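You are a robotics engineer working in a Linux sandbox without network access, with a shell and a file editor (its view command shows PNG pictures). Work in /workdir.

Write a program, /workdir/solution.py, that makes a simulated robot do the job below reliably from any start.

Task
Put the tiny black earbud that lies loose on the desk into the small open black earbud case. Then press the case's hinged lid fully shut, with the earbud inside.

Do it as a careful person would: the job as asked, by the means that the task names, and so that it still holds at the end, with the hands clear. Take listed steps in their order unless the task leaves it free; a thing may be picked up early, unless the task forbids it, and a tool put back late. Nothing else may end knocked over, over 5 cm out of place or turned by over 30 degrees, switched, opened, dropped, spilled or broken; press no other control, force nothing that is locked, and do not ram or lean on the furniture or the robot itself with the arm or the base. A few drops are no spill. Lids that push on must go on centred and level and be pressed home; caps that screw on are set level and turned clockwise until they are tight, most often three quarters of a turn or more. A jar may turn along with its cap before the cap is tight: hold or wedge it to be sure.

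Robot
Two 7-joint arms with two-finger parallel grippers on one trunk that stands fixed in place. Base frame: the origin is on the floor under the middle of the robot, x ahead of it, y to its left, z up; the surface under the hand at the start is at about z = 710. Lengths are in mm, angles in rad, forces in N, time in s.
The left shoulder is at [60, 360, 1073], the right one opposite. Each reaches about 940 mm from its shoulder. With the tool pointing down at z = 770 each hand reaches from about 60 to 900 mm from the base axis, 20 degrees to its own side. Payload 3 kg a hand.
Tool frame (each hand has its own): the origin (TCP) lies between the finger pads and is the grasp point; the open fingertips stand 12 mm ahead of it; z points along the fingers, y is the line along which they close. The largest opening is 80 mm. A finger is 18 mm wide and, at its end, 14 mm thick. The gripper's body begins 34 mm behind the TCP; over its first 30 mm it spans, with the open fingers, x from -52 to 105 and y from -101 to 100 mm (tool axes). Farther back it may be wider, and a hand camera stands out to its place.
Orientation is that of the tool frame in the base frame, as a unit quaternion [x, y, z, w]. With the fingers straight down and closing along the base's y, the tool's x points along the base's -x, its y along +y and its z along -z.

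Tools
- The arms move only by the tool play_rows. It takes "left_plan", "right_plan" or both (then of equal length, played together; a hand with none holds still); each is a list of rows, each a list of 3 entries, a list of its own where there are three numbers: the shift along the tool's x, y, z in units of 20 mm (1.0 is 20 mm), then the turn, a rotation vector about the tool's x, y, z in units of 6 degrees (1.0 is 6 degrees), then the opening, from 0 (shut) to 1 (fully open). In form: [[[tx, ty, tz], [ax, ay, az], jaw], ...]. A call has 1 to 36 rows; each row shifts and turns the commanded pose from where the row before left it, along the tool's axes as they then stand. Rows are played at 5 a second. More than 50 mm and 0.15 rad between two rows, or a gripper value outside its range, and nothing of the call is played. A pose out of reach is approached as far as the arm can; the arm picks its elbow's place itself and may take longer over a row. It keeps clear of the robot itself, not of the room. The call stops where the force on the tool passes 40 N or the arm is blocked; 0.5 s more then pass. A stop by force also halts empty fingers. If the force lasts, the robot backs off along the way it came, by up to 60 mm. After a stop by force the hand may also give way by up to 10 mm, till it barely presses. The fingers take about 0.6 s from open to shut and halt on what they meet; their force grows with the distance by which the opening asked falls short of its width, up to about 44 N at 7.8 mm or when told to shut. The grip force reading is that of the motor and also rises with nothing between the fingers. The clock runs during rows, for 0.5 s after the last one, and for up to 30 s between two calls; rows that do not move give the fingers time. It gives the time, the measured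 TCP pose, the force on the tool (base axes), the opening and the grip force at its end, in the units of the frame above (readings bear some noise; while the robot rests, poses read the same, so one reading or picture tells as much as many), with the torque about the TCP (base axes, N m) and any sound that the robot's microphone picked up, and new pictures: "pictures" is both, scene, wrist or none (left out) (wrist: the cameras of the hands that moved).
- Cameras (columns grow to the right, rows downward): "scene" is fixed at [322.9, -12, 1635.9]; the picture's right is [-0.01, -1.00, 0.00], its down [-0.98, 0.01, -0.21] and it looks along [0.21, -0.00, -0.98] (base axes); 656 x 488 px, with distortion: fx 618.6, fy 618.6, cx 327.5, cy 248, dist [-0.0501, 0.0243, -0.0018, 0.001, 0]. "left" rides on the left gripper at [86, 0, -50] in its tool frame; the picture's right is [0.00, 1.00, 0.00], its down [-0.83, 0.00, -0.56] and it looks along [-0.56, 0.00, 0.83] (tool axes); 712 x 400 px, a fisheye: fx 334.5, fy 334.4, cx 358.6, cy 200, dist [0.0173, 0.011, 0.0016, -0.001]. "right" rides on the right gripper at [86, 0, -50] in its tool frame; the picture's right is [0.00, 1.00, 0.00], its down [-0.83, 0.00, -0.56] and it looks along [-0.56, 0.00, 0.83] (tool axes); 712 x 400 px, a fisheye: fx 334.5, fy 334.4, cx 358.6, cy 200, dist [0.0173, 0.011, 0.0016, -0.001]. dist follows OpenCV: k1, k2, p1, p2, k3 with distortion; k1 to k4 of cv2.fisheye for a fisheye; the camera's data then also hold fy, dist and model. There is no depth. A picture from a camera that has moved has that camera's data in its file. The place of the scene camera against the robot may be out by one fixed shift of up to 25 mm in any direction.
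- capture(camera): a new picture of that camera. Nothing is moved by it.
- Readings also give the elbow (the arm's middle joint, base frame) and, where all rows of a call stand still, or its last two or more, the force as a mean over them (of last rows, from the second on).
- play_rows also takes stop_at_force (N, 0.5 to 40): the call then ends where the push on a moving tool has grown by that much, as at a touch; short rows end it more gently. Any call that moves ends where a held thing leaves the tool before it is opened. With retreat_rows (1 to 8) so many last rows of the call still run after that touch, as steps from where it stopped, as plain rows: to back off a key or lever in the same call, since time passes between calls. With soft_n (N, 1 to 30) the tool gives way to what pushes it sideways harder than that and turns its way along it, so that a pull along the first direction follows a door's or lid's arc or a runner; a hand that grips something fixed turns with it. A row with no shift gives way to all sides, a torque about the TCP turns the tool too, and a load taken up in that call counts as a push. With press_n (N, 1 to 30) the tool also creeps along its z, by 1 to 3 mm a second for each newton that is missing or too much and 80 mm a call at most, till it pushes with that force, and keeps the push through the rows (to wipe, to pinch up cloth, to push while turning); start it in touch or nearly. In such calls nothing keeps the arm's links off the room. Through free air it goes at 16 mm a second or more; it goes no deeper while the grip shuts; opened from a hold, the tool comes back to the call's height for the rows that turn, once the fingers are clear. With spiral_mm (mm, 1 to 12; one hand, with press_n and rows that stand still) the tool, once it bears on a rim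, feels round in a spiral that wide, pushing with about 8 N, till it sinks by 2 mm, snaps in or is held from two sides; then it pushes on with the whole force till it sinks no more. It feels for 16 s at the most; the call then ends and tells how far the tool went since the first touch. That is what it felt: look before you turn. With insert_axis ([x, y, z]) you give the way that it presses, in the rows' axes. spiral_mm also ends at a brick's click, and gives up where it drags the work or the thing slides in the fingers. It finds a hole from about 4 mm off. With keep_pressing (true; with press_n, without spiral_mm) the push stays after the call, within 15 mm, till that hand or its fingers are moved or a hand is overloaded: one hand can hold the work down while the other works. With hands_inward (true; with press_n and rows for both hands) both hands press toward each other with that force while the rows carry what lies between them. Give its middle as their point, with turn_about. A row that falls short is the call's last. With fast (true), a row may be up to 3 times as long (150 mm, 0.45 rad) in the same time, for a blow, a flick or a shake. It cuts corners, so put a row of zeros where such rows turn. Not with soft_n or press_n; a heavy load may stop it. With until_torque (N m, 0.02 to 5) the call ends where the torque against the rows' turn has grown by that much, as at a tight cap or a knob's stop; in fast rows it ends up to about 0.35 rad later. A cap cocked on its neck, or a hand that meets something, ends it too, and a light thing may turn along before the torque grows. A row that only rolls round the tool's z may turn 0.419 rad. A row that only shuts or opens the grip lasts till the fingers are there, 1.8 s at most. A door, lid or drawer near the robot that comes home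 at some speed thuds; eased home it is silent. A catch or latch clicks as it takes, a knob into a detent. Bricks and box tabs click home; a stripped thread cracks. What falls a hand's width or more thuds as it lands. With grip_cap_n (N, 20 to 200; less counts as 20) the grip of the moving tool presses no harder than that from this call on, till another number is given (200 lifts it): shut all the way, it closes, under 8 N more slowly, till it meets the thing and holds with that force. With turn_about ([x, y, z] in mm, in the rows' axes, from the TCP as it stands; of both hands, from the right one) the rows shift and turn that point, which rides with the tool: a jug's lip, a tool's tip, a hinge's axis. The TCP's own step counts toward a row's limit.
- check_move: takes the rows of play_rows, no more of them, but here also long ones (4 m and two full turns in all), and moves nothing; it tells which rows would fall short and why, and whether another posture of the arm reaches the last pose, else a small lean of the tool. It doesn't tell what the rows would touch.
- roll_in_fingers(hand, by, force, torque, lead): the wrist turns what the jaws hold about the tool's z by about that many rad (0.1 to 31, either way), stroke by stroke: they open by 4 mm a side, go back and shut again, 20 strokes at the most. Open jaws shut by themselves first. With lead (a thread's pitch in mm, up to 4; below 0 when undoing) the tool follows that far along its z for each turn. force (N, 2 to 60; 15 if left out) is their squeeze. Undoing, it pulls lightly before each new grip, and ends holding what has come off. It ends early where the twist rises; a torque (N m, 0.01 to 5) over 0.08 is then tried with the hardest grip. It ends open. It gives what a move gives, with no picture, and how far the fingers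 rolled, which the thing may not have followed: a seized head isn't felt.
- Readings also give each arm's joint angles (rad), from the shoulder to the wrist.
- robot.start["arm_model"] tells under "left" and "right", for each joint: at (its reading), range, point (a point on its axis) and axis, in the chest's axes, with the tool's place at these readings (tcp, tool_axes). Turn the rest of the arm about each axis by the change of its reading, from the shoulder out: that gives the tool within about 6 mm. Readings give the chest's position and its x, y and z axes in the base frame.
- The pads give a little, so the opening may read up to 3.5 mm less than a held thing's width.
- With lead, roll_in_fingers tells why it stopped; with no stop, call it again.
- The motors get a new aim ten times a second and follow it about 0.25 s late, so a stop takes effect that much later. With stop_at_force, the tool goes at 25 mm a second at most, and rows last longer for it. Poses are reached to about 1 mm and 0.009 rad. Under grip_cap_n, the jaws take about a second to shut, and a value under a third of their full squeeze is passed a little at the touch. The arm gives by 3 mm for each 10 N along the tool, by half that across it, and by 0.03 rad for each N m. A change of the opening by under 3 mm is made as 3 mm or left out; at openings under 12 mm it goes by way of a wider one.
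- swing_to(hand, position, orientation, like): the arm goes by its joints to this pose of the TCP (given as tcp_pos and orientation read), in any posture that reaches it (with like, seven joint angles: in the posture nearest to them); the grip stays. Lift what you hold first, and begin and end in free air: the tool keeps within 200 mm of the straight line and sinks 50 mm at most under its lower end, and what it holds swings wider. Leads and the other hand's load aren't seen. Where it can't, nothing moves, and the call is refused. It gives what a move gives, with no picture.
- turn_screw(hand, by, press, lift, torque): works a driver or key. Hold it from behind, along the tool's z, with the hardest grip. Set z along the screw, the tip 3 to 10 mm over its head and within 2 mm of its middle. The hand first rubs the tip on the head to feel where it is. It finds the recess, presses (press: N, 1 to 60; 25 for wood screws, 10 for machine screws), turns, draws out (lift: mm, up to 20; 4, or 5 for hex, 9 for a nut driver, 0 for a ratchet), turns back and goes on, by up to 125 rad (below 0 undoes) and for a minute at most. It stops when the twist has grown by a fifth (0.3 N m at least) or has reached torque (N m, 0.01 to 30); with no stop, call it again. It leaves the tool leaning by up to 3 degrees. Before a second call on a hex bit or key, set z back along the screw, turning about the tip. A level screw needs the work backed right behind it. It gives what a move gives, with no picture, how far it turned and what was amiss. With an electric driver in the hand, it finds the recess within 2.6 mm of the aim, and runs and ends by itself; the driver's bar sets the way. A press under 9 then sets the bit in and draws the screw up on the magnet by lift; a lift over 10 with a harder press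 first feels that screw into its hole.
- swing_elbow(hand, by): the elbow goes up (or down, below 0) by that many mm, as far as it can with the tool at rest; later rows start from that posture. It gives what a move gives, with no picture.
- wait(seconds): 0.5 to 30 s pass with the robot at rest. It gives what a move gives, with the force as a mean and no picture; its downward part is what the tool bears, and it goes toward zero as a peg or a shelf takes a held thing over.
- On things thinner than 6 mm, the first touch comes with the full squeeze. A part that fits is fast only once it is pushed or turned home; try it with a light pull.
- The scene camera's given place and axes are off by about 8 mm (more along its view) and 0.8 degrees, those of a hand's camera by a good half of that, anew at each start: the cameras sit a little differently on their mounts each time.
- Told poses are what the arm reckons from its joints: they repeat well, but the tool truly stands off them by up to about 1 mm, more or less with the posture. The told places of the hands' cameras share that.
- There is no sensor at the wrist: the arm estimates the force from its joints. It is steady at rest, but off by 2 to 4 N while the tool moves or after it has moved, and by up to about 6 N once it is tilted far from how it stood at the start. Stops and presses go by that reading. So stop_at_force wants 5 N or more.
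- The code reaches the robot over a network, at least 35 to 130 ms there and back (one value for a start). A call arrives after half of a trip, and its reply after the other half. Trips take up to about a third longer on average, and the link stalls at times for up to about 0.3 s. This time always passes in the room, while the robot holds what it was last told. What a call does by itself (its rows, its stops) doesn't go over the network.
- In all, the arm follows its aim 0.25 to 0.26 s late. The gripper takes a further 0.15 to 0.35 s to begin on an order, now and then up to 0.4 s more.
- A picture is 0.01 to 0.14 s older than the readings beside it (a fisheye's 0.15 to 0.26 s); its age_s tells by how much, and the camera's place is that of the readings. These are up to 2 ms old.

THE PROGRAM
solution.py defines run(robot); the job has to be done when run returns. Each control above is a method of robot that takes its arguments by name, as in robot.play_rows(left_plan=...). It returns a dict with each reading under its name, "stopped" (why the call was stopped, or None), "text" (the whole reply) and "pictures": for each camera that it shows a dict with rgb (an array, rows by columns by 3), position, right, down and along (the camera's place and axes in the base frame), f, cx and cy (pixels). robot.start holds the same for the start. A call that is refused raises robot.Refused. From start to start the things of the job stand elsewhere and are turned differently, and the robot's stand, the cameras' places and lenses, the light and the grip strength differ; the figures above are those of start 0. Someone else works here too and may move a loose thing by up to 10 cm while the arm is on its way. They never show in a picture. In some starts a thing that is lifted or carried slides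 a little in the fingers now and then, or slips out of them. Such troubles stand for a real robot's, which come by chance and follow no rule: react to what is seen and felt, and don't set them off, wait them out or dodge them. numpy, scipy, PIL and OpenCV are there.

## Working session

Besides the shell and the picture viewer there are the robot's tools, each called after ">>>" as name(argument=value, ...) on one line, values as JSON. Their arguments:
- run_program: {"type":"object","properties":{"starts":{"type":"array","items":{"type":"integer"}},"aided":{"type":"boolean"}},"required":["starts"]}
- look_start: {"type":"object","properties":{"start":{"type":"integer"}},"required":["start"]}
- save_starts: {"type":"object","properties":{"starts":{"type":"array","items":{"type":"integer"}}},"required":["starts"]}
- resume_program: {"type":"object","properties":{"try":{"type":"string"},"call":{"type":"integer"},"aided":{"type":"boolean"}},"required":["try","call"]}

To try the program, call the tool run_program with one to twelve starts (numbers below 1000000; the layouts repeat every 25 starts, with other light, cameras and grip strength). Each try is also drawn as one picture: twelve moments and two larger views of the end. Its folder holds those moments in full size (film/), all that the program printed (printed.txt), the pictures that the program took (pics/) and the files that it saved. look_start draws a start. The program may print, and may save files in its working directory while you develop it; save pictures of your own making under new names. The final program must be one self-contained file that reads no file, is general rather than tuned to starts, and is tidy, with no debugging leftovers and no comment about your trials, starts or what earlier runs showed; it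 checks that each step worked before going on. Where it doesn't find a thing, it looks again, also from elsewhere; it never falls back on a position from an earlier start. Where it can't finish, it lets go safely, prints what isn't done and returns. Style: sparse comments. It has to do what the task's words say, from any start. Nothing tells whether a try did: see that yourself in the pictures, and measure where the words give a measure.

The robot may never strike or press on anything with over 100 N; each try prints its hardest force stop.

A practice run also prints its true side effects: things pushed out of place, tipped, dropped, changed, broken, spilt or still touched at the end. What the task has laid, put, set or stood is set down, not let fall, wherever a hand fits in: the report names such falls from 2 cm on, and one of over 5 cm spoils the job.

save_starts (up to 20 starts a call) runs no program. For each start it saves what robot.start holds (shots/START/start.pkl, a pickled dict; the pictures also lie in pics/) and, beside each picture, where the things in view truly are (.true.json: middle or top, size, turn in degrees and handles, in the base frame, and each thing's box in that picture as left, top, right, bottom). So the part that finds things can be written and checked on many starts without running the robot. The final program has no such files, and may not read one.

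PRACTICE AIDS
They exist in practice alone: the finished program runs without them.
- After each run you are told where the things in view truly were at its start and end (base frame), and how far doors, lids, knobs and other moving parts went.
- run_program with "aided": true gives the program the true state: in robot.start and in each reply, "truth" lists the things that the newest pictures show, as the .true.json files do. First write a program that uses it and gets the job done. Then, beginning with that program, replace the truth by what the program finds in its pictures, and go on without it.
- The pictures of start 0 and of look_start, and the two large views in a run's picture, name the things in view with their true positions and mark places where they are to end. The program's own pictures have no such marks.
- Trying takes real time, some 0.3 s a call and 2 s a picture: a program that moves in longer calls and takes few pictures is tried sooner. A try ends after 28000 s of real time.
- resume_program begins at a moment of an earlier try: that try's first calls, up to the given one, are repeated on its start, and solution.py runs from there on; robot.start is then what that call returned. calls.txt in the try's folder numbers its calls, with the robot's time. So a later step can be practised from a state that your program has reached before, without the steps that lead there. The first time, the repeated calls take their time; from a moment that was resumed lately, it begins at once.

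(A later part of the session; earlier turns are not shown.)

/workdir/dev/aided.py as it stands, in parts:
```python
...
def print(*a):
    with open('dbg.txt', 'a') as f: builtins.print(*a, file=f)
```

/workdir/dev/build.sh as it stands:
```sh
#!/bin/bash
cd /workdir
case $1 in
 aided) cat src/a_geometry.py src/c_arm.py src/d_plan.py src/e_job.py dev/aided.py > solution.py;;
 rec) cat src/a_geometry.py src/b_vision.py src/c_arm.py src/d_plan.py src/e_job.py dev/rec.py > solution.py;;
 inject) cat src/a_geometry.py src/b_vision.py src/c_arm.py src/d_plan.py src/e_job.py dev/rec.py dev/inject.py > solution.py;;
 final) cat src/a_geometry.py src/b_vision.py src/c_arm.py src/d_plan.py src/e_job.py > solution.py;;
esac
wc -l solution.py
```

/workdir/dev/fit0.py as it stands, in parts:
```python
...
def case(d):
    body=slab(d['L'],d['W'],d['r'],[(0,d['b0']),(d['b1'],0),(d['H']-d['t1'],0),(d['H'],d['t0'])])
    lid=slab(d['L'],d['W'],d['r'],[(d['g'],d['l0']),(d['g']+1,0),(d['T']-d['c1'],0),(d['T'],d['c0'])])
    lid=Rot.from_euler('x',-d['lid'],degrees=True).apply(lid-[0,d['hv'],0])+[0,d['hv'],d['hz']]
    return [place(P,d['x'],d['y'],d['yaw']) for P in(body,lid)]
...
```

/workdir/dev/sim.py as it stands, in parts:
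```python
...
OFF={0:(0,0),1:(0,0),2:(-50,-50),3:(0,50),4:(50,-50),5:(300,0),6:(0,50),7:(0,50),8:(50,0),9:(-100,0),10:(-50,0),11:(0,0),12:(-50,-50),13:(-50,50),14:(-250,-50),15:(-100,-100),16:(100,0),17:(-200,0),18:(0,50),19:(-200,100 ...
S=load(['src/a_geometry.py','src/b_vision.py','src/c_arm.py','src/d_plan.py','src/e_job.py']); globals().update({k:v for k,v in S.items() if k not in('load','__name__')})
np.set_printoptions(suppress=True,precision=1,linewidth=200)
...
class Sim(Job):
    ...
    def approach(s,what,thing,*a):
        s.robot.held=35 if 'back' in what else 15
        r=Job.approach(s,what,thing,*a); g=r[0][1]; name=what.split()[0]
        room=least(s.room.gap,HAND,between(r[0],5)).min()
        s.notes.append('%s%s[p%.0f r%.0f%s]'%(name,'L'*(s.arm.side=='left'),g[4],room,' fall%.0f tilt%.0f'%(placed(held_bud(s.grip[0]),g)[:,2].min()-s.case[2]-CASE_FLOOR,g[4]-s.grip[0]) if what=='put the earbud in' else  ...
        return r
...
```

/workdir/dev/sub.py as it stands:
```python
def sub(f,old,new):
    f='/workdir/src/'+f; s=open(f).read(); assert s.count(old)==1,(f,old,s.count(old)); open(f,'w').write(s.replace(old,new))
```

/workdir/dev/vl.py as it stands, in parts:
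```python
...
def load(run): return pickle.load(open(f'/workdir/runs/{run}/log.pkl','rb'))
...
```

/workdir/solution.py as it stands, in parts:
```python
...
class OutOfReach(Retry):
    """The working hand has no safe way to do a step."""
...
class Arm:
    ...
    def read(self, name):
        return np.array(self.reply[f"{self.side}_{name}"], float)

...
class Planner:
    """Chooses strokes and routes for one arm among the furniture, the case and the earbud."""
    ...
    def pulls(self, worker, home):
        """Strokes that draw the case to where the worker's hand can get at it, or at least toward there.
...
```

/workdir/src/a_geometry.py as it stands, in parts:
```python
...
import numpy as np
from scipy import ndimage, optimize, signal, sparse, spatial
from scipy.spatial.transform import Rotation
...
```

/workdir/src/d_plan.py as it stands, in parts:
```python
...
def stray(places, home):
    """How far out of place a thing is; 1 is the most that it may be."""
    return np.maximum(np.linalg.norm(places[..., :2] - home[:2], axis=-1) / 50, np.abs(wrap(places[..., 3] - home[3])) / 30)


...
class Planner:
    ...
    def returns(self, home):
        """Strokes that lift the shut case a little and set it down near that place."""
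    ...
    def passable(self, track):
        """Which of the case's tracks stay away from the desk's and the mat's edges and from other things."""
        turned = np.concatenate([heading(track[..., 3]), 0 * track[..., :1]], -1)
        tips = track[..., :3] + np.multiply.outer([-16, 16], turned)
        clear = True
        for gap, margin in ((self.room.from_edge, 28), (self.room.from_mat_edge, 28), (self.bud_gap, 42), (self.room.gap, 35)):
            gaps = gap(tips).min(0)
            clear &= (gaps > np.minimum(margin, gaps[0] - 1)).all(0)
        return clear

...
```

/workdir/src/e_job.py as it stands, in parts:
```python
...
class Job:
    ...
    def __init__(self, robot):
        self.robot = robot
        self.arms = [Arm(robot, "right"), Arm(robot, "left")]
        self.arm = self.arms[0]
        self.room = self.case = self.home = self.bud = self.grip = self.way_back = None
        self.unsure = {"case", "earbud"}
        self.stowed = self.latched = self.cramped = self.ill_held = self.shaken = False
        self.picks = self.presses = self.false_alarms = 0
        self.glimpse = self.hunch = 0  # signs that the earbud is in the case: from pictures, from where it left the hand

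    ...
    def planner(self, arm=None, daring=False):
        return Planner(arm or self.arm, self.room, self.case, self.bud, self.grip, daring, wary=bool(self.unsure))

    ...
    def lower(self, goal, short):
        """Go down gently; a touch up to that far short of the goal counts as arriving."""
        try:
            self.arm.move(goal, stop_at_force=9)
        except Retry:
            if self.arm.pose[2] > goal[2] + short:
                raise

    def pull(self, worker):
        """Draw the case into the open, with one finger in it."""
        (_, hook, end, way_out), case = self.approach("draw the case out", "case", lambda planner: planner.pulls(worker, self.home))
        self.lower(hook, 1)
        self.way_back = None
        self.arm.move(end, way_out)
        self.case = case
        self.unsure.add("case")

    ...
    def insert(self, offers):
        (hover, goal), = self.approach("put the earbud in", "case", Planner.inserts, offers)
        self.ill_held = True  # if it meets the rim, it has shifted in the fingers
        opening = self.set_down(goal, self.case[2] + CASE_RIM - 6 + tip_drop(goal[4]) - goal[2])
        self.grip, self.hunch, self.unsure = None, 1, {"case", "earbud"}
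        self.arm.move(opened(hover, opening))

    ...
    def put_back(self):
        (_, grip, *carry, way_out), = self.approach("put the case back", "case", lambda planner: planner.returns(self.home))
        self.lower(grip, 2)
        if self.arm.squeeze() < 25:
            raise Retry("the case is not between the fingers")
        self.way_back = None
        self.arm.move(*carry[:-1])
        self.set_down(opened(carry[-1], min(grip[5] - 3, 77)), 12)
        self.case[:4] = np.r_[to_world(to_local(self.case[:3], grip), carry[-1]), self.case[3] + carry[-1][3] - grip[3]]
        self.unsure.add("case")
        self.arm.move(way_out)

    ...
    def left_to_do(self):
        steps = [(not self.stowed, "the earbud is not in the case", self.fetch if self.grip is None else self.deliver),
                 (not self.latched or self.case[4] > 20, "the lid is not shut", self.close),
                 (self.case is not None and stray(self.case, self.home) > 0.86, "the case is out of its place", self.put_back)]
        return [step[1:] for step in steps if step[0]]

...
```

```bash
cd /workdir; ls runs | wc -l; ls runs | tail -8; d=$(ls -d runs/029_* | head -1); ls $d; cat $d/printed.txt; ls $d/pics | head -40; cat dev/rep.py; python - <<'E'
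import json,glob
f=sorted(glob.glob('shots/0/**/*.true.json',recursive=True))
for x in f[:1]:
    t=json.load(open(x)); print(x); print(json.dumps(t)[:1500])
E
```

```text
97
028_start137
028_start139
029_start136
029_start141
029_start143
029_start145
029_start146
029_start147
calls.txt
film
film.png
pics
printed.txt
solution.py
Done: the earbud is in the case and the lid is shut.
000_left.json
000_left.png
000_right.json
000_right.png
000_scene.json
000_scene.png
006_right.json
006_right.png
010_right.json
010_right.png
014_right.json
014_right.png
018_right.json
018_right.png
025_right.json
025_right.png
029_right.json
029_right.png
036_right.json
036_right.png
040_right.json
040_right.png
048_right.json
048_right.png
052_right.json
052_right.png
066_right.json
066_right.png
070_right.json
070_right.png
078_right.json
078_right.png
082_right.json
082_right.png
093_right.json
093_right.png
"""Short report on recorded runs: python dev/rep.py 018"""
import sys,glob,re
for d in sorted(glob.glob(f'/workdir/runs/{sys.argv[1]}_*'),key=lambda d:int(d.split('start')[-1])):
    T=open(d+'/dbg.txt').read().replace('np.float64','').replace('array','').replace('np.float32','').replace('np.int64','')
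    steps=[l.split()[0] for l in T.splitlines() if not l.startswith(' ')]
    ab=dict(find_desk='D',calibrate='C',fetch='f',deliver='d',survey='.',close='c',put_back='B',recover='R'); 
    num=lambda n,k=0: [float(x) for x in re.findall(n+r' \d+ \(*([-\d.e]+)',T)]
    f=lambda v:' '.join('%.2f'%x for x in v)
    print(d.split('/')[-1],''.join(ab.get(s,'') for s in steps),'cpu',re.findall(r'cpu (\d+)',T)[-1],'left' if 'go left' in T else '','| cal',f(num('calibrate')),'| case',f(num('find_case')),'| bud',f(num('find_bud')),'| slip',f(num('slip')),'| askew',f(num('askew')),'| filled',f(num('filled')),'| feel',*re.findall(r'feel (\S+)',T))
    for l in open(d+'/printed.txt').read().splitlines():
        if not l.startswith('Done'): print('      ',l[:200])
    for l in T.splitlines():
        if 'MIC' in l: print('      ',l)
shots/0/pics/000_left.true.json
{"time_s": 0.0, "things": [{"name": "earbud", "centre": [641.0, -9.0, 716.0], "size": [18.0, 15.0, 12.0], "yaw": -13.0, "tilt": 0, "foot_top_z": [710.0, 722.0]}, {"name": "earbud case", "centre": [559.0, -15.0, 720.0], "size": [66.0, 36.0, 20.0], "yaw": 133.0, "tilt": 0, "foot_top_z": [710.0, 730.0]}, {"name": "earbud case lid", "centre": [539.0, -34.0, 747.0], "handles": [[537.0, -36.0, 764.0]], "moves": "turns", "axis": [0.68, -0.73, 0.0], "pivot": [546.0, -27.0, 730.0], "now": 100.0, "shut_open": [0.0, 100.0]}, {"name": "microphone forearm", "centre": [656.0, 240.0, 884.0], "moves": "turns", "axis": [0.0, 0.0, 1.0], "pivot": [690.0, 259.0, 825.0], "now": -0.0, "shut_open": [-40.0, 60.0], "box": [184, 100, 343, 300]}, {"name": "microphone arm", "centre": [585.0, 246.0, 813.0], "handles": [[583.0, 245.0, 812.0]], "moves": "turns", "axis": [0.0, 0.0, 1.0], "pivot": [475.0, 232.0, 800.0], "now": 0.0, "shut_open": [-50.0, 15.0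], "box": [201, -137, 349, 230]}, {"name": "microphone mute button", "centre": [571.0, 140.0, 893.0], "handles": [[571.0, 140.0, 895.0]], "moves": "slides", "axis": [0.09, 0.21, -0.97], "now": -0.0, "shut_open": [0.0, 2.0], "box": [58, 69, 82, 102]}, {"name": "microphone", "centre": [564.0, 124.0, 860.0], "moves": "turns", "axis": [-0.92, 0.4, 0.0], "pivot": [615.0, 217.0, 888.0], "now": -0.0, "shut_open": [-10.0, 45.0], "box": [-16, -59, 228, 160]}, {"name": "headset", "centre": [650.0, 385.0, 801.0], "size": [84.0, 181.0, 197.0], "yaw": -90.0, "tilt": 0,
```

```bash
cd /workdir; cp -r src src_bak7; cat dev/sub.py; python - <<'E'
import sys; sys.path.insert(0,'dev')
from sub import sub
sub('src/e_job.py','self.picks = self.presses = self.false_alarms = 0','self.picks = self.pulls = self.presses = self.false_alarms = 0')
sub('src/e_job.py','''        (_, hook, end, way_out), case = self.approach("draw the case out", "case", lambda planner: planner.pulls(worker, self.home))
        self.lower(hook, 1)
        self.way_back = None
''','''        if self.pulls > 5:
            raise OutOfReach("drawing the case out makes no room")
        rank = functools.partial(Planner.pulls, worker=worker, home=self.home)
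        (_, hook, end, way_out), case = self.approach("draw the case out", "case", rank)
        self.lower(hook, 1)
        self.way_back, self.pulls = None, self.pulls + 1
''')
E
dev/build.sh final; awk 'length>125{print FILENAME": "FNR": "length}' solution.py
python - <<'E'
import ast,collections
src=open('/workdir/solution.py').read(); t=ast.parse(src)
names=collections.Counter()
for n in ast.walk(t):
    if isinstance(n,ast.Name) and isinstance(n.ctx,ast.Load): names[n.id]+=1
    if isinstance(n,ast.Attribute) and isinstance(n.ctx,ast.Load): names[n.attr]+=1
for n in ast.walk(t):
    if isinstance(n,(ast.FunctionDef,ast.ClassDef)) and not names[n.name]: print('unused def',n.name)
    if isinstance(n,ast.Name) and isinstance(n.ctx,ast.Store) and not names[n.id]: print('unused name',n.id,n.lineno)
    if isinstance(n,ast.Attribute) and isinstance(n.ctx,ast.Store) and not names[n.attr]: print('unused attr',n.attr,n.lineno)
    if isinstance(n,(ast.Import,ast.ImportFrom)):
        for a in n.names:
            if not names[a.asname or a.name]: print('unused import',a.name)
for f in ast.walk(t):
    if isinstance(f,ast.FunctionDef):
        loads={n.id for n in ast.walk(f) if isinstance(n,ast.Name) and isinstance(n.ctx,ast.Load)}
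        for a in f.args.args+f.args.kwonlyargs:
            if a.arg not in loads and a.arg not in('self','_'): print('unused arg',f.name,a.arg)
        for n in ast.walk(f):
            if isinstance(n,ast.Name) and isinstance(n.ctx,ast.Store) and n.id not in loads and n.id!='_': print('unused local',f.name,n.id)
E
cat dev/sim.py | head -60
```

```text
def sub(f,old,new):
    f='/workdir/src/'+f; s=open(f).read(); assert s.count(old)==1,(f,old,s.count(old)); open(f,'w').write(s.replace(old,new))
1471 solution.py
solution.py: 1105: 127
solution.py: 1298: 132
solution.py: 1434: 127
unused import signal
unused def run
unused def __init__
unused def __init__
unused def __init__
unused def __init__
unused def __init__
unused name _ 869
unused name _ 822
unused name _ 979
unused name _ 1455
unused attr data 998
unused name _ 1298
unused name _ 1404
unused name _ 1470
unused name _ 458
unused name _ 811
unused name _ 329
unused name _ 498
unused name _ 498
unused name _ 330
unused name _ 483
unused name _ 483
unused name _ 484
unused name _ 486
unused name _ 486
unused name _ 1095
unused name _ 1440
"""Offline run of the job on a kinematic stand-in: python sim.py 0 1 2 ..."""
from fake import *
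import itertools
OFF={0:(0,0),1:(0,0),2:(-50,-50),3:(0,50),4:(50,-50),5:(300,0),6:(0,50),7:(0,50),8:(50,0),9:(-100,0),10:(-50,0),11:(0,0),12:(-50,-50),13:(-50,50),14:(-250,-50),15:(-100,-100),16:(100,0),17:(-200,0),18:(0,50),19:(-200,100),20:(0,50),21:(-200,0),22:(-50,50),23:(0,0),24:(0,-50)}
S=load(['src/a_geometry.py','src/b_vision.py','src/c_arm.py','src/d_plan.py','src/e_job.py']); globals().update({k:v for k,v in S.items() if k not in('load','__name__')})
np.set_printoptions(suppress=True,precision=1,linewidth=200)
ROOM=Room(np.zeros(4)); S['askew']=lambda *a:0
class Bot(Fake):
    def play_rows(s,left_plan=None,right_plan=None,**kw):
        h='left' if left_plan else 'right'; a=s.arms[h]; p,R=s.pose[h]; q=np.array([s.state[h+'_joint angles']],float)
        for t,w,jaw in left_plan or right_plan:
            assert np.linalg.norm(t)*20<=50 and np.radians(np.linalg.norm(w)*6)<=.15,(t,w)
            s.rows+=1; p=p+R@t*20; R=R@Rot.from_rotvec(np.array(w)*6,degrees=True).as_matrix()
            for _ in range(3):
                tcp,ax,P,A=a.chain(q); J=np.concatenate([np.cross(A,tcp-P)/1000,A],-1)[:,0].T
                q=q+np.linalg.pinv(J)@np.r_[(p-tcp[0])/1000,Rot.from_matrix(R@ax[0].T).as_rotvec()]
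            s.margin=min(s.margin,np.minimum(q-a.limits[:,0],a.limits[:,1]-q).min())
            width=jaw*80 or (s.held if s.job.arm.squeezing else 0); s.state[h+'_width']=width
            s.trace.append((h,np.r_[p,np.degrees(np.arctan2(-R[0,1],R[1,1])),np.degrees(np.arctan2(R[2,0],-R[2,2])),width],s.job.grip is not None))
        s.pose[h]=p,R; s.state.update({h+'_tcp_pos':p,h+'_orientation':Rot.from_matrix(R).as_quat(),h+'_joint angles':q[0]})
        return dict(s.reply(),text='heard: click' if s.job.case is not None and s.job.case[4]<=UPRIGHT else '')
class Sim(Job):
    def find_desk(s):
        for arm in s.arms: arm.move(arm.home,step=35)
        s.arm.move(s.FIRST_LOOKS[0],step=35); s.room=ROOM
    def calibrate(s):
        if not s.arm.calibrated:
            list(itertools.islice(s.tour(s.overviews()),2)); s.arm.calibrated=True; s.search(None)
    def look(s): return None
    def search(s,views):
        if s.bud is not None and s.picks: s.bud[3]=s.bud[3]
        if s.case is None: s.case,s.bud=s.truth; s.home=s.case.copy() if s.first is None else s.first
        if s.hunch==1: s.stowed=True
        s.unsure=set()
    def confirm(s,thing): return np.zeros(3)
    def feel(s,pose): return 0.
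    def lay_down(s): s.notes.append('LAY'); return Job.lay_down(s)
    def approach(s,what,thing,*a):
        s.robot.held=35 if 'back' in what else 15
        r=Job.approach(s,what,thing,*a); g=r[0][1]; name=what.split()[0]
        room=least(s.room.gap,HAND,between(r[0],5)).min()
        s.notes.append('%s%s[p%.0f r%.0f%s]'%(name,'L'*(s.arm.side=='left'),g[4],room,' fall%.0f tilt%.0f'%(placed(held_bud(s.grip[0]),g)[:,2].min()-s.case[2]-CASE_FLOOR,g[4]-s.grip[0]) if what=='put the earbud in' else ' o%.0f d%.0f'%(g[5],wrap(g[3]-s.bud[3],90)) if name=='grip' else ' %.0fmm'%np.linalg.norm(r[0][2,:2]-g[:2]) if name=='draw' else ''))
        return r
def make(n):
    st,T=layout(n); r=Bot(S,st,T); job=r.job=Sim(r); job.notes=[]; job.first=None; ROOM.corner=np.array([442.5+OFF[n%25][0],-92.5+OFF[n%25][1],710,0.])
    c,b=T['earbud case'],T['earbud']; job.truth=np.array([*c['centre'][:2],710,c['yaw'],100.]),np.array([*b['centre'][:2],710,b['yaw']],float); return r,job
def report(n,r,job):
    t=time.time(); job.work(); job.leave(); P=np.array([p for h,p,_ in r.trace]); Z=[p[2]-710 for _,p,l in r.trace if l]
    print(n,'FAIL' if job.left_to_do() else 'ok','room %.0f'%least(ROOM.gap,HAND,P).min(),'j %.2f'%r.margin,'rows',r.rows,'laden',len(Z),'z%.0f'%max(Z or [0]),'stray %.2f'%stray(job.case,job.home),'t%.0f'%(time.time()-t),*job.notes,flush=True)
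if __name__=='__main__':
    for n in map(int,sys.argv[1:]): report(n,*make(n))Traceback (most recent call last):
  File "<stdin>", line 3, in <module>
  File "/workdir/dev/sub.py", line 2, in sub
    f='/workdir/src/'+f; s=open(f).read(); assert s.count(old)==1,(f,old,s.count(old)); open(f,'w').write(s.replace(old,new))
                           ~~~~^^^
FileNotFoundError: [Errno 2] No such file or directory: '/workdir/src/src/e_job.py'
```

```bash
cd /workdir; export OMP_NUM_THREADS=1; python - <<'E'
import sys; sys.path.insert(0,'dev')
from sub import sub
sub('e_job.py','self.picks = self.presses = self.false_alarms = 0','self.picks = self.pulls = self.presses = self.false_alarms = 0')
sub('e_job.py','''        (_, hook, end, way_out), case = self.approach("draw the case out", "case", lambda planner: planner.pulls(worker, self.home))
        self.lower(hook, 1)
        self.way_back = None
''','''        if self.pulls > 5:
            raise OutOfReach("drawing the case out makes no room")
        rank = functools.partial(Planner.pulls, worker=worker, home=self.home)
        (_, hook, end, way_out), case = self.approach("draw the case out", "case", rank)
        self.lower(hook, 1)
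        self.way_back, self.pulls = None, self.pulls + 1
''')
sub('e_job.py','''        (_, grip, *carry, way_out), = self.approach("put the case back", "case", lambda planner: planner.returns(self.home))
''','''        rank = functools.partial(Planner.returns, home=self.home)
        (_, grip, *carry, way_out), = self.approach("put the case back", "case", rank)
''')
sub('a_geometry.py','ndimage, optimize, signal, sparse','ndimage, optimize, sparse')
sub('d_plan.py','''        clear = True
        for gap, margin in ((self.room.from_edge, 28), (self.room.from_mat_edge, 28), (self.bud_gap, 42), (self.room.gap, 35)):
''','''        room, clear = self.room, True
        for gap, margin in ((room.from_edge, 28), (room.from_mat_edge, 28), (self.bud_gap, 42), (room.gap, 35)):
''')
E
dev/build.sh final; awk 'length>122{print FNR": "length": "$0}' solution.py; grep -n "signal" solution.py dev/*.py | head; cd dev; (python sim.py 0 1 2 3 4 5 6 7 8 9 10 11 12 > /tmp/s0.txt 2>&1 &) ; timeout 560 python sim.py 13 14 15 16 17 18 19 20 21 22 23 24 > /tmp/s1.txt 2>&1; sleep 15; cat /tmp/s0.txt /tmp/s1.txt | cut -c1-170
```

```text
1475 solution.py
401: 124:         link = np.array([(x, y + out, z) for x in (-9, 9) for y in (7, 15) for z, out in ((-4.6, 0), (-24, 16), (-40, 16))])
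811: 123:     strokes = np.stack([tip_over(np.c_[along, across + back], height, yaw, pitch, side) for _, across, height in spots], 1)
863: 124:     return np.maximum(np.linalg.norm(places[..., :2] - home[:2], axis=-1) / 50, np.abs(wrap(places[..., 3] - home[3])) / 30)
868: 123:     places, step = [np.tile(case, (len(pulls), 1))], pulls * (1 - 6 / np.linalg.norm(pulls, axis=1, keepdims=True)) / count
944: 124:         return (self.grip is not None) * (6 * (self.room.from_edge(spot) < height / 2) + 2 * (self.room.level(spot) > DESK))
1029: 124:         crowding = np.maximum(70 - self.room.sky(bay), 0) + np.maximum(110 - np.linalg.norm(bay - self.case[:3], axis=1), 0)
1438: 127:                  (self.case is not None and stray(self.case, self.home) > 0.86, "the case is out of its place", self.put_back)]
0 ok room 18 j 0.35 rows 283 laden 31 z48 stray 0.00 t19 grip[p-12 r31 o46 d1] put[p-12 r25 fall11 tilt0] shut[p-24 r23] shut[p-12 r24]
1 ok room 16 j 0.23 rows 425 laden 35 z48 stray 0.70 t78 draw[p48 r23 90mm] grip[p-12 r71 o46 d3] put[p-12 r19 fall11 tilt0] shut[p-12 r24] shut[p0 r22] put[p-30 r16]
2 ok room 16 j 0.20 rows 335 laden 34 z49 stray 0.75 t13 draw[p-24 r24 45mm] grip[p48 r20 o64 d10] put[p48 r21 fall18 tilt0] shut[p0 r29] shut[p0 r23]
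3 ok room 13 j 0.30 rows 283 laden 30 z85 stray 0.00 t11 grip[p-24 r61 o46 d0] put[p-24 r13 fall18 tilt0] shut[p-36 r26] shut[p-18 r21]
4 ok room 17 j 0.28 rows 330 laden 35 z79 stray 0.47 t19 draw[p24 r26 30mm] grip[p-18 r27 o46 d7] put[p-18 r21 fall14 tilt0] shut[p-12 r23] shut[p0 r25]
5 ok room 8 j 0.28 rows 454 laden 36 z81 stray 0.00 t25 gripL[p-30 r8 o80 d-3] putL[p-36 r21 fall26 tilt-6] shut[p-30 r25] shut[p-36 r29]
6 ok room 23 j 0.27 rows 256 laden 22 z47 stray 0.00 t5 grip[p-18 r62 o46 d0] put[p-24 r28 fall1 tilt-6] shut[p0 r24] shut[p0 r23]
7 ok room 10 j 0.28 rows 293 laden 28 z46 stray 0.00 t15 grip[p-6 r10 o80 d-32] put[p0 r31 fall1 tilt6] shut[p0 r35] shut[p0 r27]
8 ok room 15 j 0.28 rows 394 laden 36 z47 stray 0.70 t94 draw[p-30 r16 90mm] grip[p12 r25 o46 d-3] put[p12 r22 fall14 tilt0] shut[p0 r22] shut[p-18 r24] put[p-24 r15]
9 ok room 12 j 0.33 rows 280 laden 26 z48 stray 0.00 t7 grip[p-24 r13 o64 d4] put[p-24 r26 fall18 tilt0] shut[p0 r22] shut[p-24 r24]
13 ok room 19 j 0.32 rows 283 laden 33 z50 stray 0.00 t19 grip[p-12 r24 o46 d-1] put[p-12 r27 fall1 tilt0] shut[p-30 r24] shut[p0 r24]
14 ok room 9 j 0.12 rows 333 laden 60 z153 stray 0.00 t18 grip[p0 r33 o46 d25] put[p0 r10 fall18 tilt0] shut[p-6 r20] shut[p0 r23]
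15 ok room 17 j 0.13 rows 296 laden 36 z60 stray 0.00 t9 grip[p-24 r21 o80 d-20] put[p-24 r29 fall18 tilt0] shut[p0 r23] shut[p0 r27]
16 ok room 11 j 0.13 rows 564 laden 77 z56 stray 0.70 t67 draw[p42 r22 60mm] gripL[p-12 r22 o46 d-6] putL[p-12 r11 fall1 tilt0] shutL[p-48 r25] shutL[p-18 r25] putL[p48 r
17 ok room 13 j 0.21 rows 353 laden 67 z49 stray 0.00 t11 grip[p42 r13 o64 d13] LAY grip[p-6 r26 o64 d-6] put[p-6 r22 fall18 tilt0] shut[p0 r33] shut[p0 r39]
18 ok room 13 j 0.17 rows 442 laden 49 z53 stray 0.70 t47 draw[p-18 r23 90mm] grip[p12 r26 o46 d13] put[p12 r21 fall18 tilt0] shut[p18 r25] shut[p0 r23] put[p-24 r22]
19 ok room 11 j 0.34 rows 337 laden 50 z164 stray 0.00 t15 grip[p-12 r23 o64 d22] put[p-12 r11 fall18 tilt0] shut[p0 r20] shut[p0 r27]
20 ok room 13 j 0.26 rows 327 laden 28 z53 stray 0.43 t15 draw[p18 r23 30mm] grip[p-24 r59 o46 d3] put[p-24 r13 fall18 tilt0] shut[p-24 r22] shut[p-36 r22]
21 ok room 10 j 0.33 rows 382 laden 47 z167 stray 0.70 t17 draw[p6 r14 45mm] grip[p0 r64 o46 d10] put[p0 r11 fall11 tilt0] shut[p6 r25] shut[p12 r20]
22 ok room 17 j 0.24 rows 369 laden 34 z49 stray 0.70 t34 draw[p-24 r23 60mm] grip[p-18 r27 o46 d0] put[p-24 r25 fall1 tilt-6] shut[p-36 r24] shut[p0 r22] put[p-24 r22]
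23 ok room 8 j 0.28 rows 321 laden 57 z49 stray 0.00 t11 grip[p-30 r8 o64 d-24] put[p-18 r23 fall1 tilt12] shut[p-24 r23] shut[p-18 r23]
24 ok room 24 j 0.33 rows 264 laden 31 z52 stray 0.00 t8 grip[p-18 r24 o46 d25] put[p-18 r70 fall1 tilt0] shut[p0 r42] shut[p0 r35]
```

```bash
cd /workdir; export OMP_NUM_THREADS=1; python - <<'E'
import sys; sys.path.insert(0,'dev')
from sub import sub
sub('e_job.py','''        steps = [(not self.stowed, "the earbud is not in the case", self.fetch if self.grip is None else self.deliver),
                 (not self.latched or self.case[4] > 20, "the lid is not shut", self.close),
                 (self.case is not None and stray(self.case, self.home) > 0.86, "the case is out of its place", self.put_back)]
''','''        astray = self.case is not None and stray(self.case, self.home) > 0.86
        steps = [(not self.stowed, "the earbud is not in the case", self.fetch if self.grip is None else self.deliver),
                 (not self.latched or self.case[4] > 20, "the lid is not shut", self.close),
                 (astray, "the case is out of its place", self.put_back)]
''')
E
sleep 20; tail -3 /tmp/s0.txt | cut -c1-170; dev/build.sh final; cd dev; python sim.py 6 | cut -c1-150
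```

```text
8 ok room 15 j 0.28 rows 394 laden 36 z47 stray 0.70 t94 draw[p-30 r16 90mm] grip[p12 r25 o46 d-3] put[p12 r22 fall14 tilt0] shut[p0 r22] shut[p-18 r24] put[p-24 r15]
9 ok room 12 j 0.33 rows 280 laden 26 z48 stray 0.00 t7 grip[p-24 r13 o64 d4] put[p-24 r26 fall18 tilt0] shut[p0 r22] shut[p-24 r24]
10 ok room 20 j 0.23 rows 264 laden 24 z47 stray 0.00 t6 grip[p-18 r67 o46 d8] put[p-18 r29 fall1 tilt0] shut[p-42 r22] shut[p-12 r24]
1476 solution.py
6 ok room 23 j 0.27 rows 256 laden 22 z47 stray 0.00 t17 grip[p-18 r62 o46 d0] put[p-24 r28 fall1 tilt-6] shut[p0 r24] shut[p0 r23]
```

>>> run_program(starts=[200,201,202,203,204,205,206,207,208,209,210,211])

```text
start 200: the program ran to its end; ended at 125 s after 55 calls; force stops 0; side effects: none; picture: runs/030_start200/film.png
truly, at the start (base frame, mm): earbud middle [641.0, -9.0, 716.0], turned -13.0 degrees; earbud case middle [559.0, -15.0, 720.0], turned 133.0 degrees; earbud case lid middle [539.0, -34.0, 747.0], turned to 100.0 degrees (shut 0.0, open 100.0); microphone mute button middle [571.0, 141.0, 893.0], slid to -0.0 (shut 0.0, open 2.0); microphone middle [564.0, 124.0, 860.0], turned to -0.0 degrees (shut -10.0, open 45.0); microphone arm middle [585.0, 246.0, 813.0], turned to 0.0 degrees (shut -50.0, open 15.0); microphone forearm middle [656.0, 240.0, 884.0], turned to -0.0 degrees (shut -40.0, open 60.0); left ctrl key middle [556.0, -296.0, 729.0], slid to -0.0 (shut 0.0, open 3.0); left shift key middle [575.0, -305.0, 730.0], slid to -0.0 (shut 0.0, open 3.0); sys key middle [556.0, -320.0, 729.0], slid to -0.0 (shut 0.0, open 3.0); caps key middle [594.0, -301.0, 731.0], slid to -0.0 (shut 0.0, open 3.0); z key middle [575.0, -336.0, 730.0], slid to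 -0.0 (shut 0.0, open 3.0); a key middle [594.0, -327.0, 731.0], slid to -0.0 (shut 0.0, open 3.0); left alt key middle [556.0, -343.0, 729.0], slid to -0.0 (shut 0.0, open 3.0); tab key middle [613.0, -298.0, 732.0], slid to -0.0 (shut 0.0, open 3.0); q key middle [613.0, -322.0, 732.0], slid to -0.0 (shut 0.0, open 3.0)
truly, at the end (base frame, mm): earbud case middle [549.0, -23.0, 720.0], turned 144.0 degrees; earbud case lid middle [549.0, -23.0, 736.0], turned to -0.0 degrees (shut 0.0, open 100.0); aluminium wrist rest middle [493.0, -440.0, 722.0], turned -90.0 degrees; microphone arm middle [585.0, 246.0, 813.0], turned to 0.0 degrees (shut -50.0, open 15.0); microphone forearm middle [656.0, 240.0, 884.0], turned to -0.0 degrees (shut -40.0, open 60.0); space key middle [556.0, -415.0, 729.0], slid to -0.0 (shut 0.0, open 3.0); right alt key middle [556.0, -483.0, 729.0], slid to -0.0 (shut 0.0, open 3.0); fn key middle [556.0, -502.0, 729.0], slid to -0.0 (shut 0.0, open 3.0); microphone mute button middle [571.0, 141.0, 893.0], slid to -0.0 (shut 0.0, open 2.0); n key middle [575.0, -431.0, 730.0], slid to -0.0 (shut 0.0, open 3.0); m key middle [575.0, -450.0, 730.0], slid to -0.0 (shut 0.0, open 3.0); b key middle [575.0, -412.0, 730.0], slid to -0.0 (shut 0.0, open 3.0); right ctrl key middle [556.0, -521.0, 729.0], slid to -0.0 (shut 0.0, open 3.0); comma key middle [575.0, -469.0, 730.0], slid to -0.0 (shut 0.0, open 3.0); v key middle [575.0, -393.0, 730.0], slid to -0.0 (shut 0.0, open 3.0); dot key middle [575.0, -488.0, 730.0], slid to -0.0 (shut 0.0, open 3.0)
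truly, parts that move: earbud case lid turns from 0 (shut) to 100 (open) degrees: 100 at the start, -0 to 100 on the way, -0 at the end; microphone mute button slides from 0 (shut) to 2 (open) mm: -0 at the start, -0 to -0 on the way, -0 at the end; microphone turns from -10 (shut) to 45 (open) degrees: -0 at the start, -0 to -0 on the way, -0 at the end; microphone arm turns from -50 (shut) to 15 (open) degrees: 0 at the start, 0 to 0 on the way, 0 at the end; microphone forearm turns from -40 (shut) to 60 (open) degrees: -0 at the start, -0 to -0 on the way, -0 at the end; left ctrl key slides from 0 (shut) to 3 (open) mm: -0 at the start, -0 to -0 on the way, -0 at the end; left shift key slides from 0 (shut) to 3 (open) mm: -0 at the start, -0 to -0 on the way, -0 at the end; sys key slides from 0 (shut) to 3 (open) mm: -0 at the start, -0 to -0 on the way, -0 at the end
Done: the earbud is in the case and the lid is shut.

start 201: the program ran to its end; ended at 228 s after 80 calls; force stops 0; side effects: none; picture: runs/030_start201/film.png
truly, at the start (base frame, mm): earbud middle [608.0, -72.0, 716.0], turned 69.0 degrees; earbud case middle [518.0, 112.0, 720.0], turned 79.0 degrees; earbud case lid middle [491.0, 117.0, 747.0], turned to 100.0 degrees (shut 0.0, open 100.0); microphone forearm middle [656.0, 240.0, 884.0], turned to -0.0 degrees (shut -40.0, open 60.0); microphone arm middle [585.0, 246.0, 813.0], turned to 0.0 degrees (shut -50.0, open 15.0); microphone mute button middle [571.0, 141.0, 893.0], slid to -0.0 (shut 0.0, open 2.0); brown phone middle [807.0, -159.0, 828.0], turned 1.0 degrees; headset middle [650.0, 385.0, 801.0], turned -90.0 degrees; microphone middle [564.0, 124.0, 860.0], turned to -0.0 degrees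 (shut -10.0, open 45.0); steel tumbler middle [761.0, 6.0, 796.0], turned -90.0 degrees; esc key middle [651.0, -293.0, 734.0], slid to -0.0 (shut 0.0, open 3.0); tick key middle [632.0, -293.0, 733.0], slid to -0.0 (shut 0.0, open 3.0); tab key middle [613.0, -298.0, 732.0], slid to -0.0 (shut 0.0, open 3.0); caps key middle [594.0, -301.0, 731.0], slid to -0.0 (shut 0.0, open 3.0); function one key middle [651.0, -312.0, 734.0], slid to -0.0 (shut 0.0, open 3.0); one key middle [632.0, -312.0, 733.0], slid to -0.0 (shut 0.0, open 3.0)
truly, at the end (base frame, mm): earbud case middle [483.0, 113.0, 720.0], turned 79.0 degrees; earbud case lid middle [483.0, 113.0, 736.0], turned to -0.0 degrees (shut 0.0, open 100.0); aluminium wrist rest middle [493.0, -440.0, 722.0], turned -90.0 degrees; microphone arm middle [585.0, 246.0, 813.0], turned to 0.0 degrees (shut -50.0, open 15.0); microphone forearm middle [656.0, 240.0, 884.0], turned to -0.0 degrees (shut -40.0, open 60.0); space key middle [556.0, -415.0, 729.0], slid to -0.0 (shut 0.0, open 3.0); right alt key middle [556.0, -483.0, 729.0], slid to -0.0 (shut 0.0, open 3.0); fn key middle [556.0, -502.0, 729.0], slid to -0.0 (shut 0.0, open 3.0); microphone mute button middle [571.0, 141.0, 893.0], slid to -0.0 (shut 0.0, open 2.0); n key middle [575.0, -431.0, 730.0], slid to -0.0 (shut 0.0, open 3.0); m key middle [575.0, -450.0, 730.0], slid to -0.0 (shut 0.0, open 3.0); right ctrl key middle [556.0, -521.0, 729.0], slid to -0.0 (shut 0.0, open 3.0); b key middle [575.0, -412.0, 730.0], slid to -0.0 (shut 0.0, open 3.0); comma key middle [575.0, -469.0, 730.0], slid to -0.0 (shut 0.0, open 3.0); v key middle [575.0, -393.0, 730.0], slid to -0.0 (shut 0.0, open 3.0); dot key middle [575.0, -488.0, 730.0], slid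 to -0.0 (shut 0.0, open 3.0)
truly, parts that move: earbud case lid turns from 0 (shut) to 100 (open) degrees: 100 at the start, -0 to 100 on the way, -0 at the end; microphone forearm turns from -40 (shut) to 60 (open) degrees: -0 at the start, -0 to -0 on the way, -0 at the end; microphone arm turns from -50 (shut) to 15 (open) degrees: 0 at the start, 0 to 0 on the way, 0 at the end; microphone mute button slides from 0 (shut) to 2 (open) mm: -0 at the start, -0 to -0 on the way, -0 at the end; microphone turns from -10 (shut) to 45 (open) degrees: -0 at the start, -0 to -0 on the way, -0 at the end; esc key slides from 0 (shut) to 3 (open) mm: -0 at the start, -0 to -0 on the way, -0 at the end; tick key slides from 0 (shut) to 3 (open) mm: -0 at the start, -0 to -0 on the way, -0 at the end; tab key slides from 0 (shut) to 3 (open) mm: -0 at the start, -0 to -0 on the way, -0 at the end
Done: the earbud is in the case and the lid is shut.

start 202: the program ran to its end; ended at 229 s after 88 calls; force stops 0; side effects: none; picture: runs/030_start202/film.png
truly, at the start (base frame, mm): earbud middle [449.0, 42.0, 716.0], turned 146.0 degrees; earbud case middle [613.0, -41.0, 720.0], turned 7.0 degrees; earbud case lid middle [610.0, -14.0, 747.0], turned to 100.0 degrees (shut 0.0, open 100.0); microphone forearm middle [606.0, 190.0, 884.0], turned to -0.0 degrees (shut -40.0, open 60.0); microphone mute button middle [521.0, 90.0, 893.0], slid to -0.0 (shut 0.0, open 2.0); microphone arm middle [535.0, 196.0, 813.0], turned to 0.0 degrees (shut -50.0, open 15.0); microphone middle [514.0, 74.0, 860.0], turned to -0.0 degrees (shut -10.0, open 45.0); brown phone middle [757.0, -209.0, 828.0], turned 1.0 degrees; headset middle [600.0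, 335.0, 801.0], turned -90.0 degrees; tick key middle [582.0, -344.0, 733.0], slid to -0.0 (shut 0.0, open 3.0); tab key middle [563.0, -348.0, 732.0], slid to -0.0 (shut 0.0, open 3.0); caps key middle [544.0, -351.0, 731.0], slid to -0.0 (shut 0.0, open 3.0); left ctrl key middle [506.0, -346.0, 729.0], slid to -0.0 (shut 0.0, open 3.0); esc key middle [601.0, -344.0, 734.0], slid to -0.0 (shut 0.0, open 3.0); left shift key middle [525.0, -355.0, 730.0], slid to -0.0 (shut 0.0, open 3.0); one key middle [582.0, -363.0, 733.0], slid to -0.0 (shut 0.0, open 3.0)
truly, at the end (base frame, mm): earbud middle [605.0, 1.0, 720.0], turned -149.0 degrees; earbud case middle [604.0, 1.0, 720.0], turned 27.0 degrees; earbud case lid middle [604.0, 1.0, 736.0], turned to -0.0 degrees (shut 0.0, open 100.0); aluminium wrist rest middle [443.0, -490.0, 722.0], turned -90.0 degrees; space key middle [506.0, -465.0, 729.0], slid to -0.0 (shut 0.0, open 3.0); left alt key middle [506.0, -393.0, 729.0], slid to -0.0 (shut 0.0, open 3.0); v key middle [525.0, -443.0, 730.0], slid to -0.0 (shut 0.0, open 3.0); c key middle [525.0, -424.0, 730.0], slid to -0.0 (shut 0.0, open 3.0); b key middle [525.0, -462.0, 730.0], slid to -0.0 (shut 0.0, open 3.0); sys key middle [506.0, -370.0, 729.0], slid to -0.0 (shut 0.0, open 3.0); x key middle [525.0, -405.0, 730.0], slid to -0.0 (shut 0.0, open 3.0); n key middle [525.0, -481.0, 730.0], slid to -0.0 (shut 0.0, open 3.0); z key middle [525.0, -386.0, 730.0], slid to -0.0 (shut 0.0, open 3.0); m key middle [525.0, -500.0, 730.0], slid to -0.0 (shut 0.0, open 3.0); right alt key middle [506.0, -534.0, 729.0], slid to -0.0 (shut 0.0, open 3.0); left ctrl key middle [506.0, -346.0, 729.0], slid to -0.0 (shut 0.0, open 3.0)
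truly, parts that move: earbud case lid turns from 0 (shut) to 100 (open) degrees: 100 at the start, -0 to 100 on the way, -0 at the end; microphone forearm turns from -40 (shut) to 60 (open) degrees: -0 at the start, -0 to -0 on the way, -0 at the end; microphone mute button slides from 0 (shut) to 2 (open) mm: -0 at the start, -0 to -0 on the way, -0 at the end; microphone arm turns from -50 (shut) to 15 (open) degrees: 0 at the start, 0 to 0 on the way, 0 at the end; microphone turns from -10 (shut) to 45 (open) degrees: -0 at the start, -0 to -0 on the way, -0 at the end; tick key slides from 0 (shut) to 3 (open) mm: -0 at the start, -0 to -0 on the way, -0 at the end; tab key slides from 0 (shut) to 3 (open) mm: -0 at the start, -0 to -0 on the way, -0 at the end; caps key slides from 0 (shut) to 3 (open) mm: -0 at the start, -0 to -0 on the way, -0 at the end
Trying again: the case is not seen where it was.
Done: the earbud is in the case and the lid is shut.

start 203: the program ran to its end; ended at 125 s after 55 calls; force stops 0; side effects: none; picture: runs/030_start203/film.png
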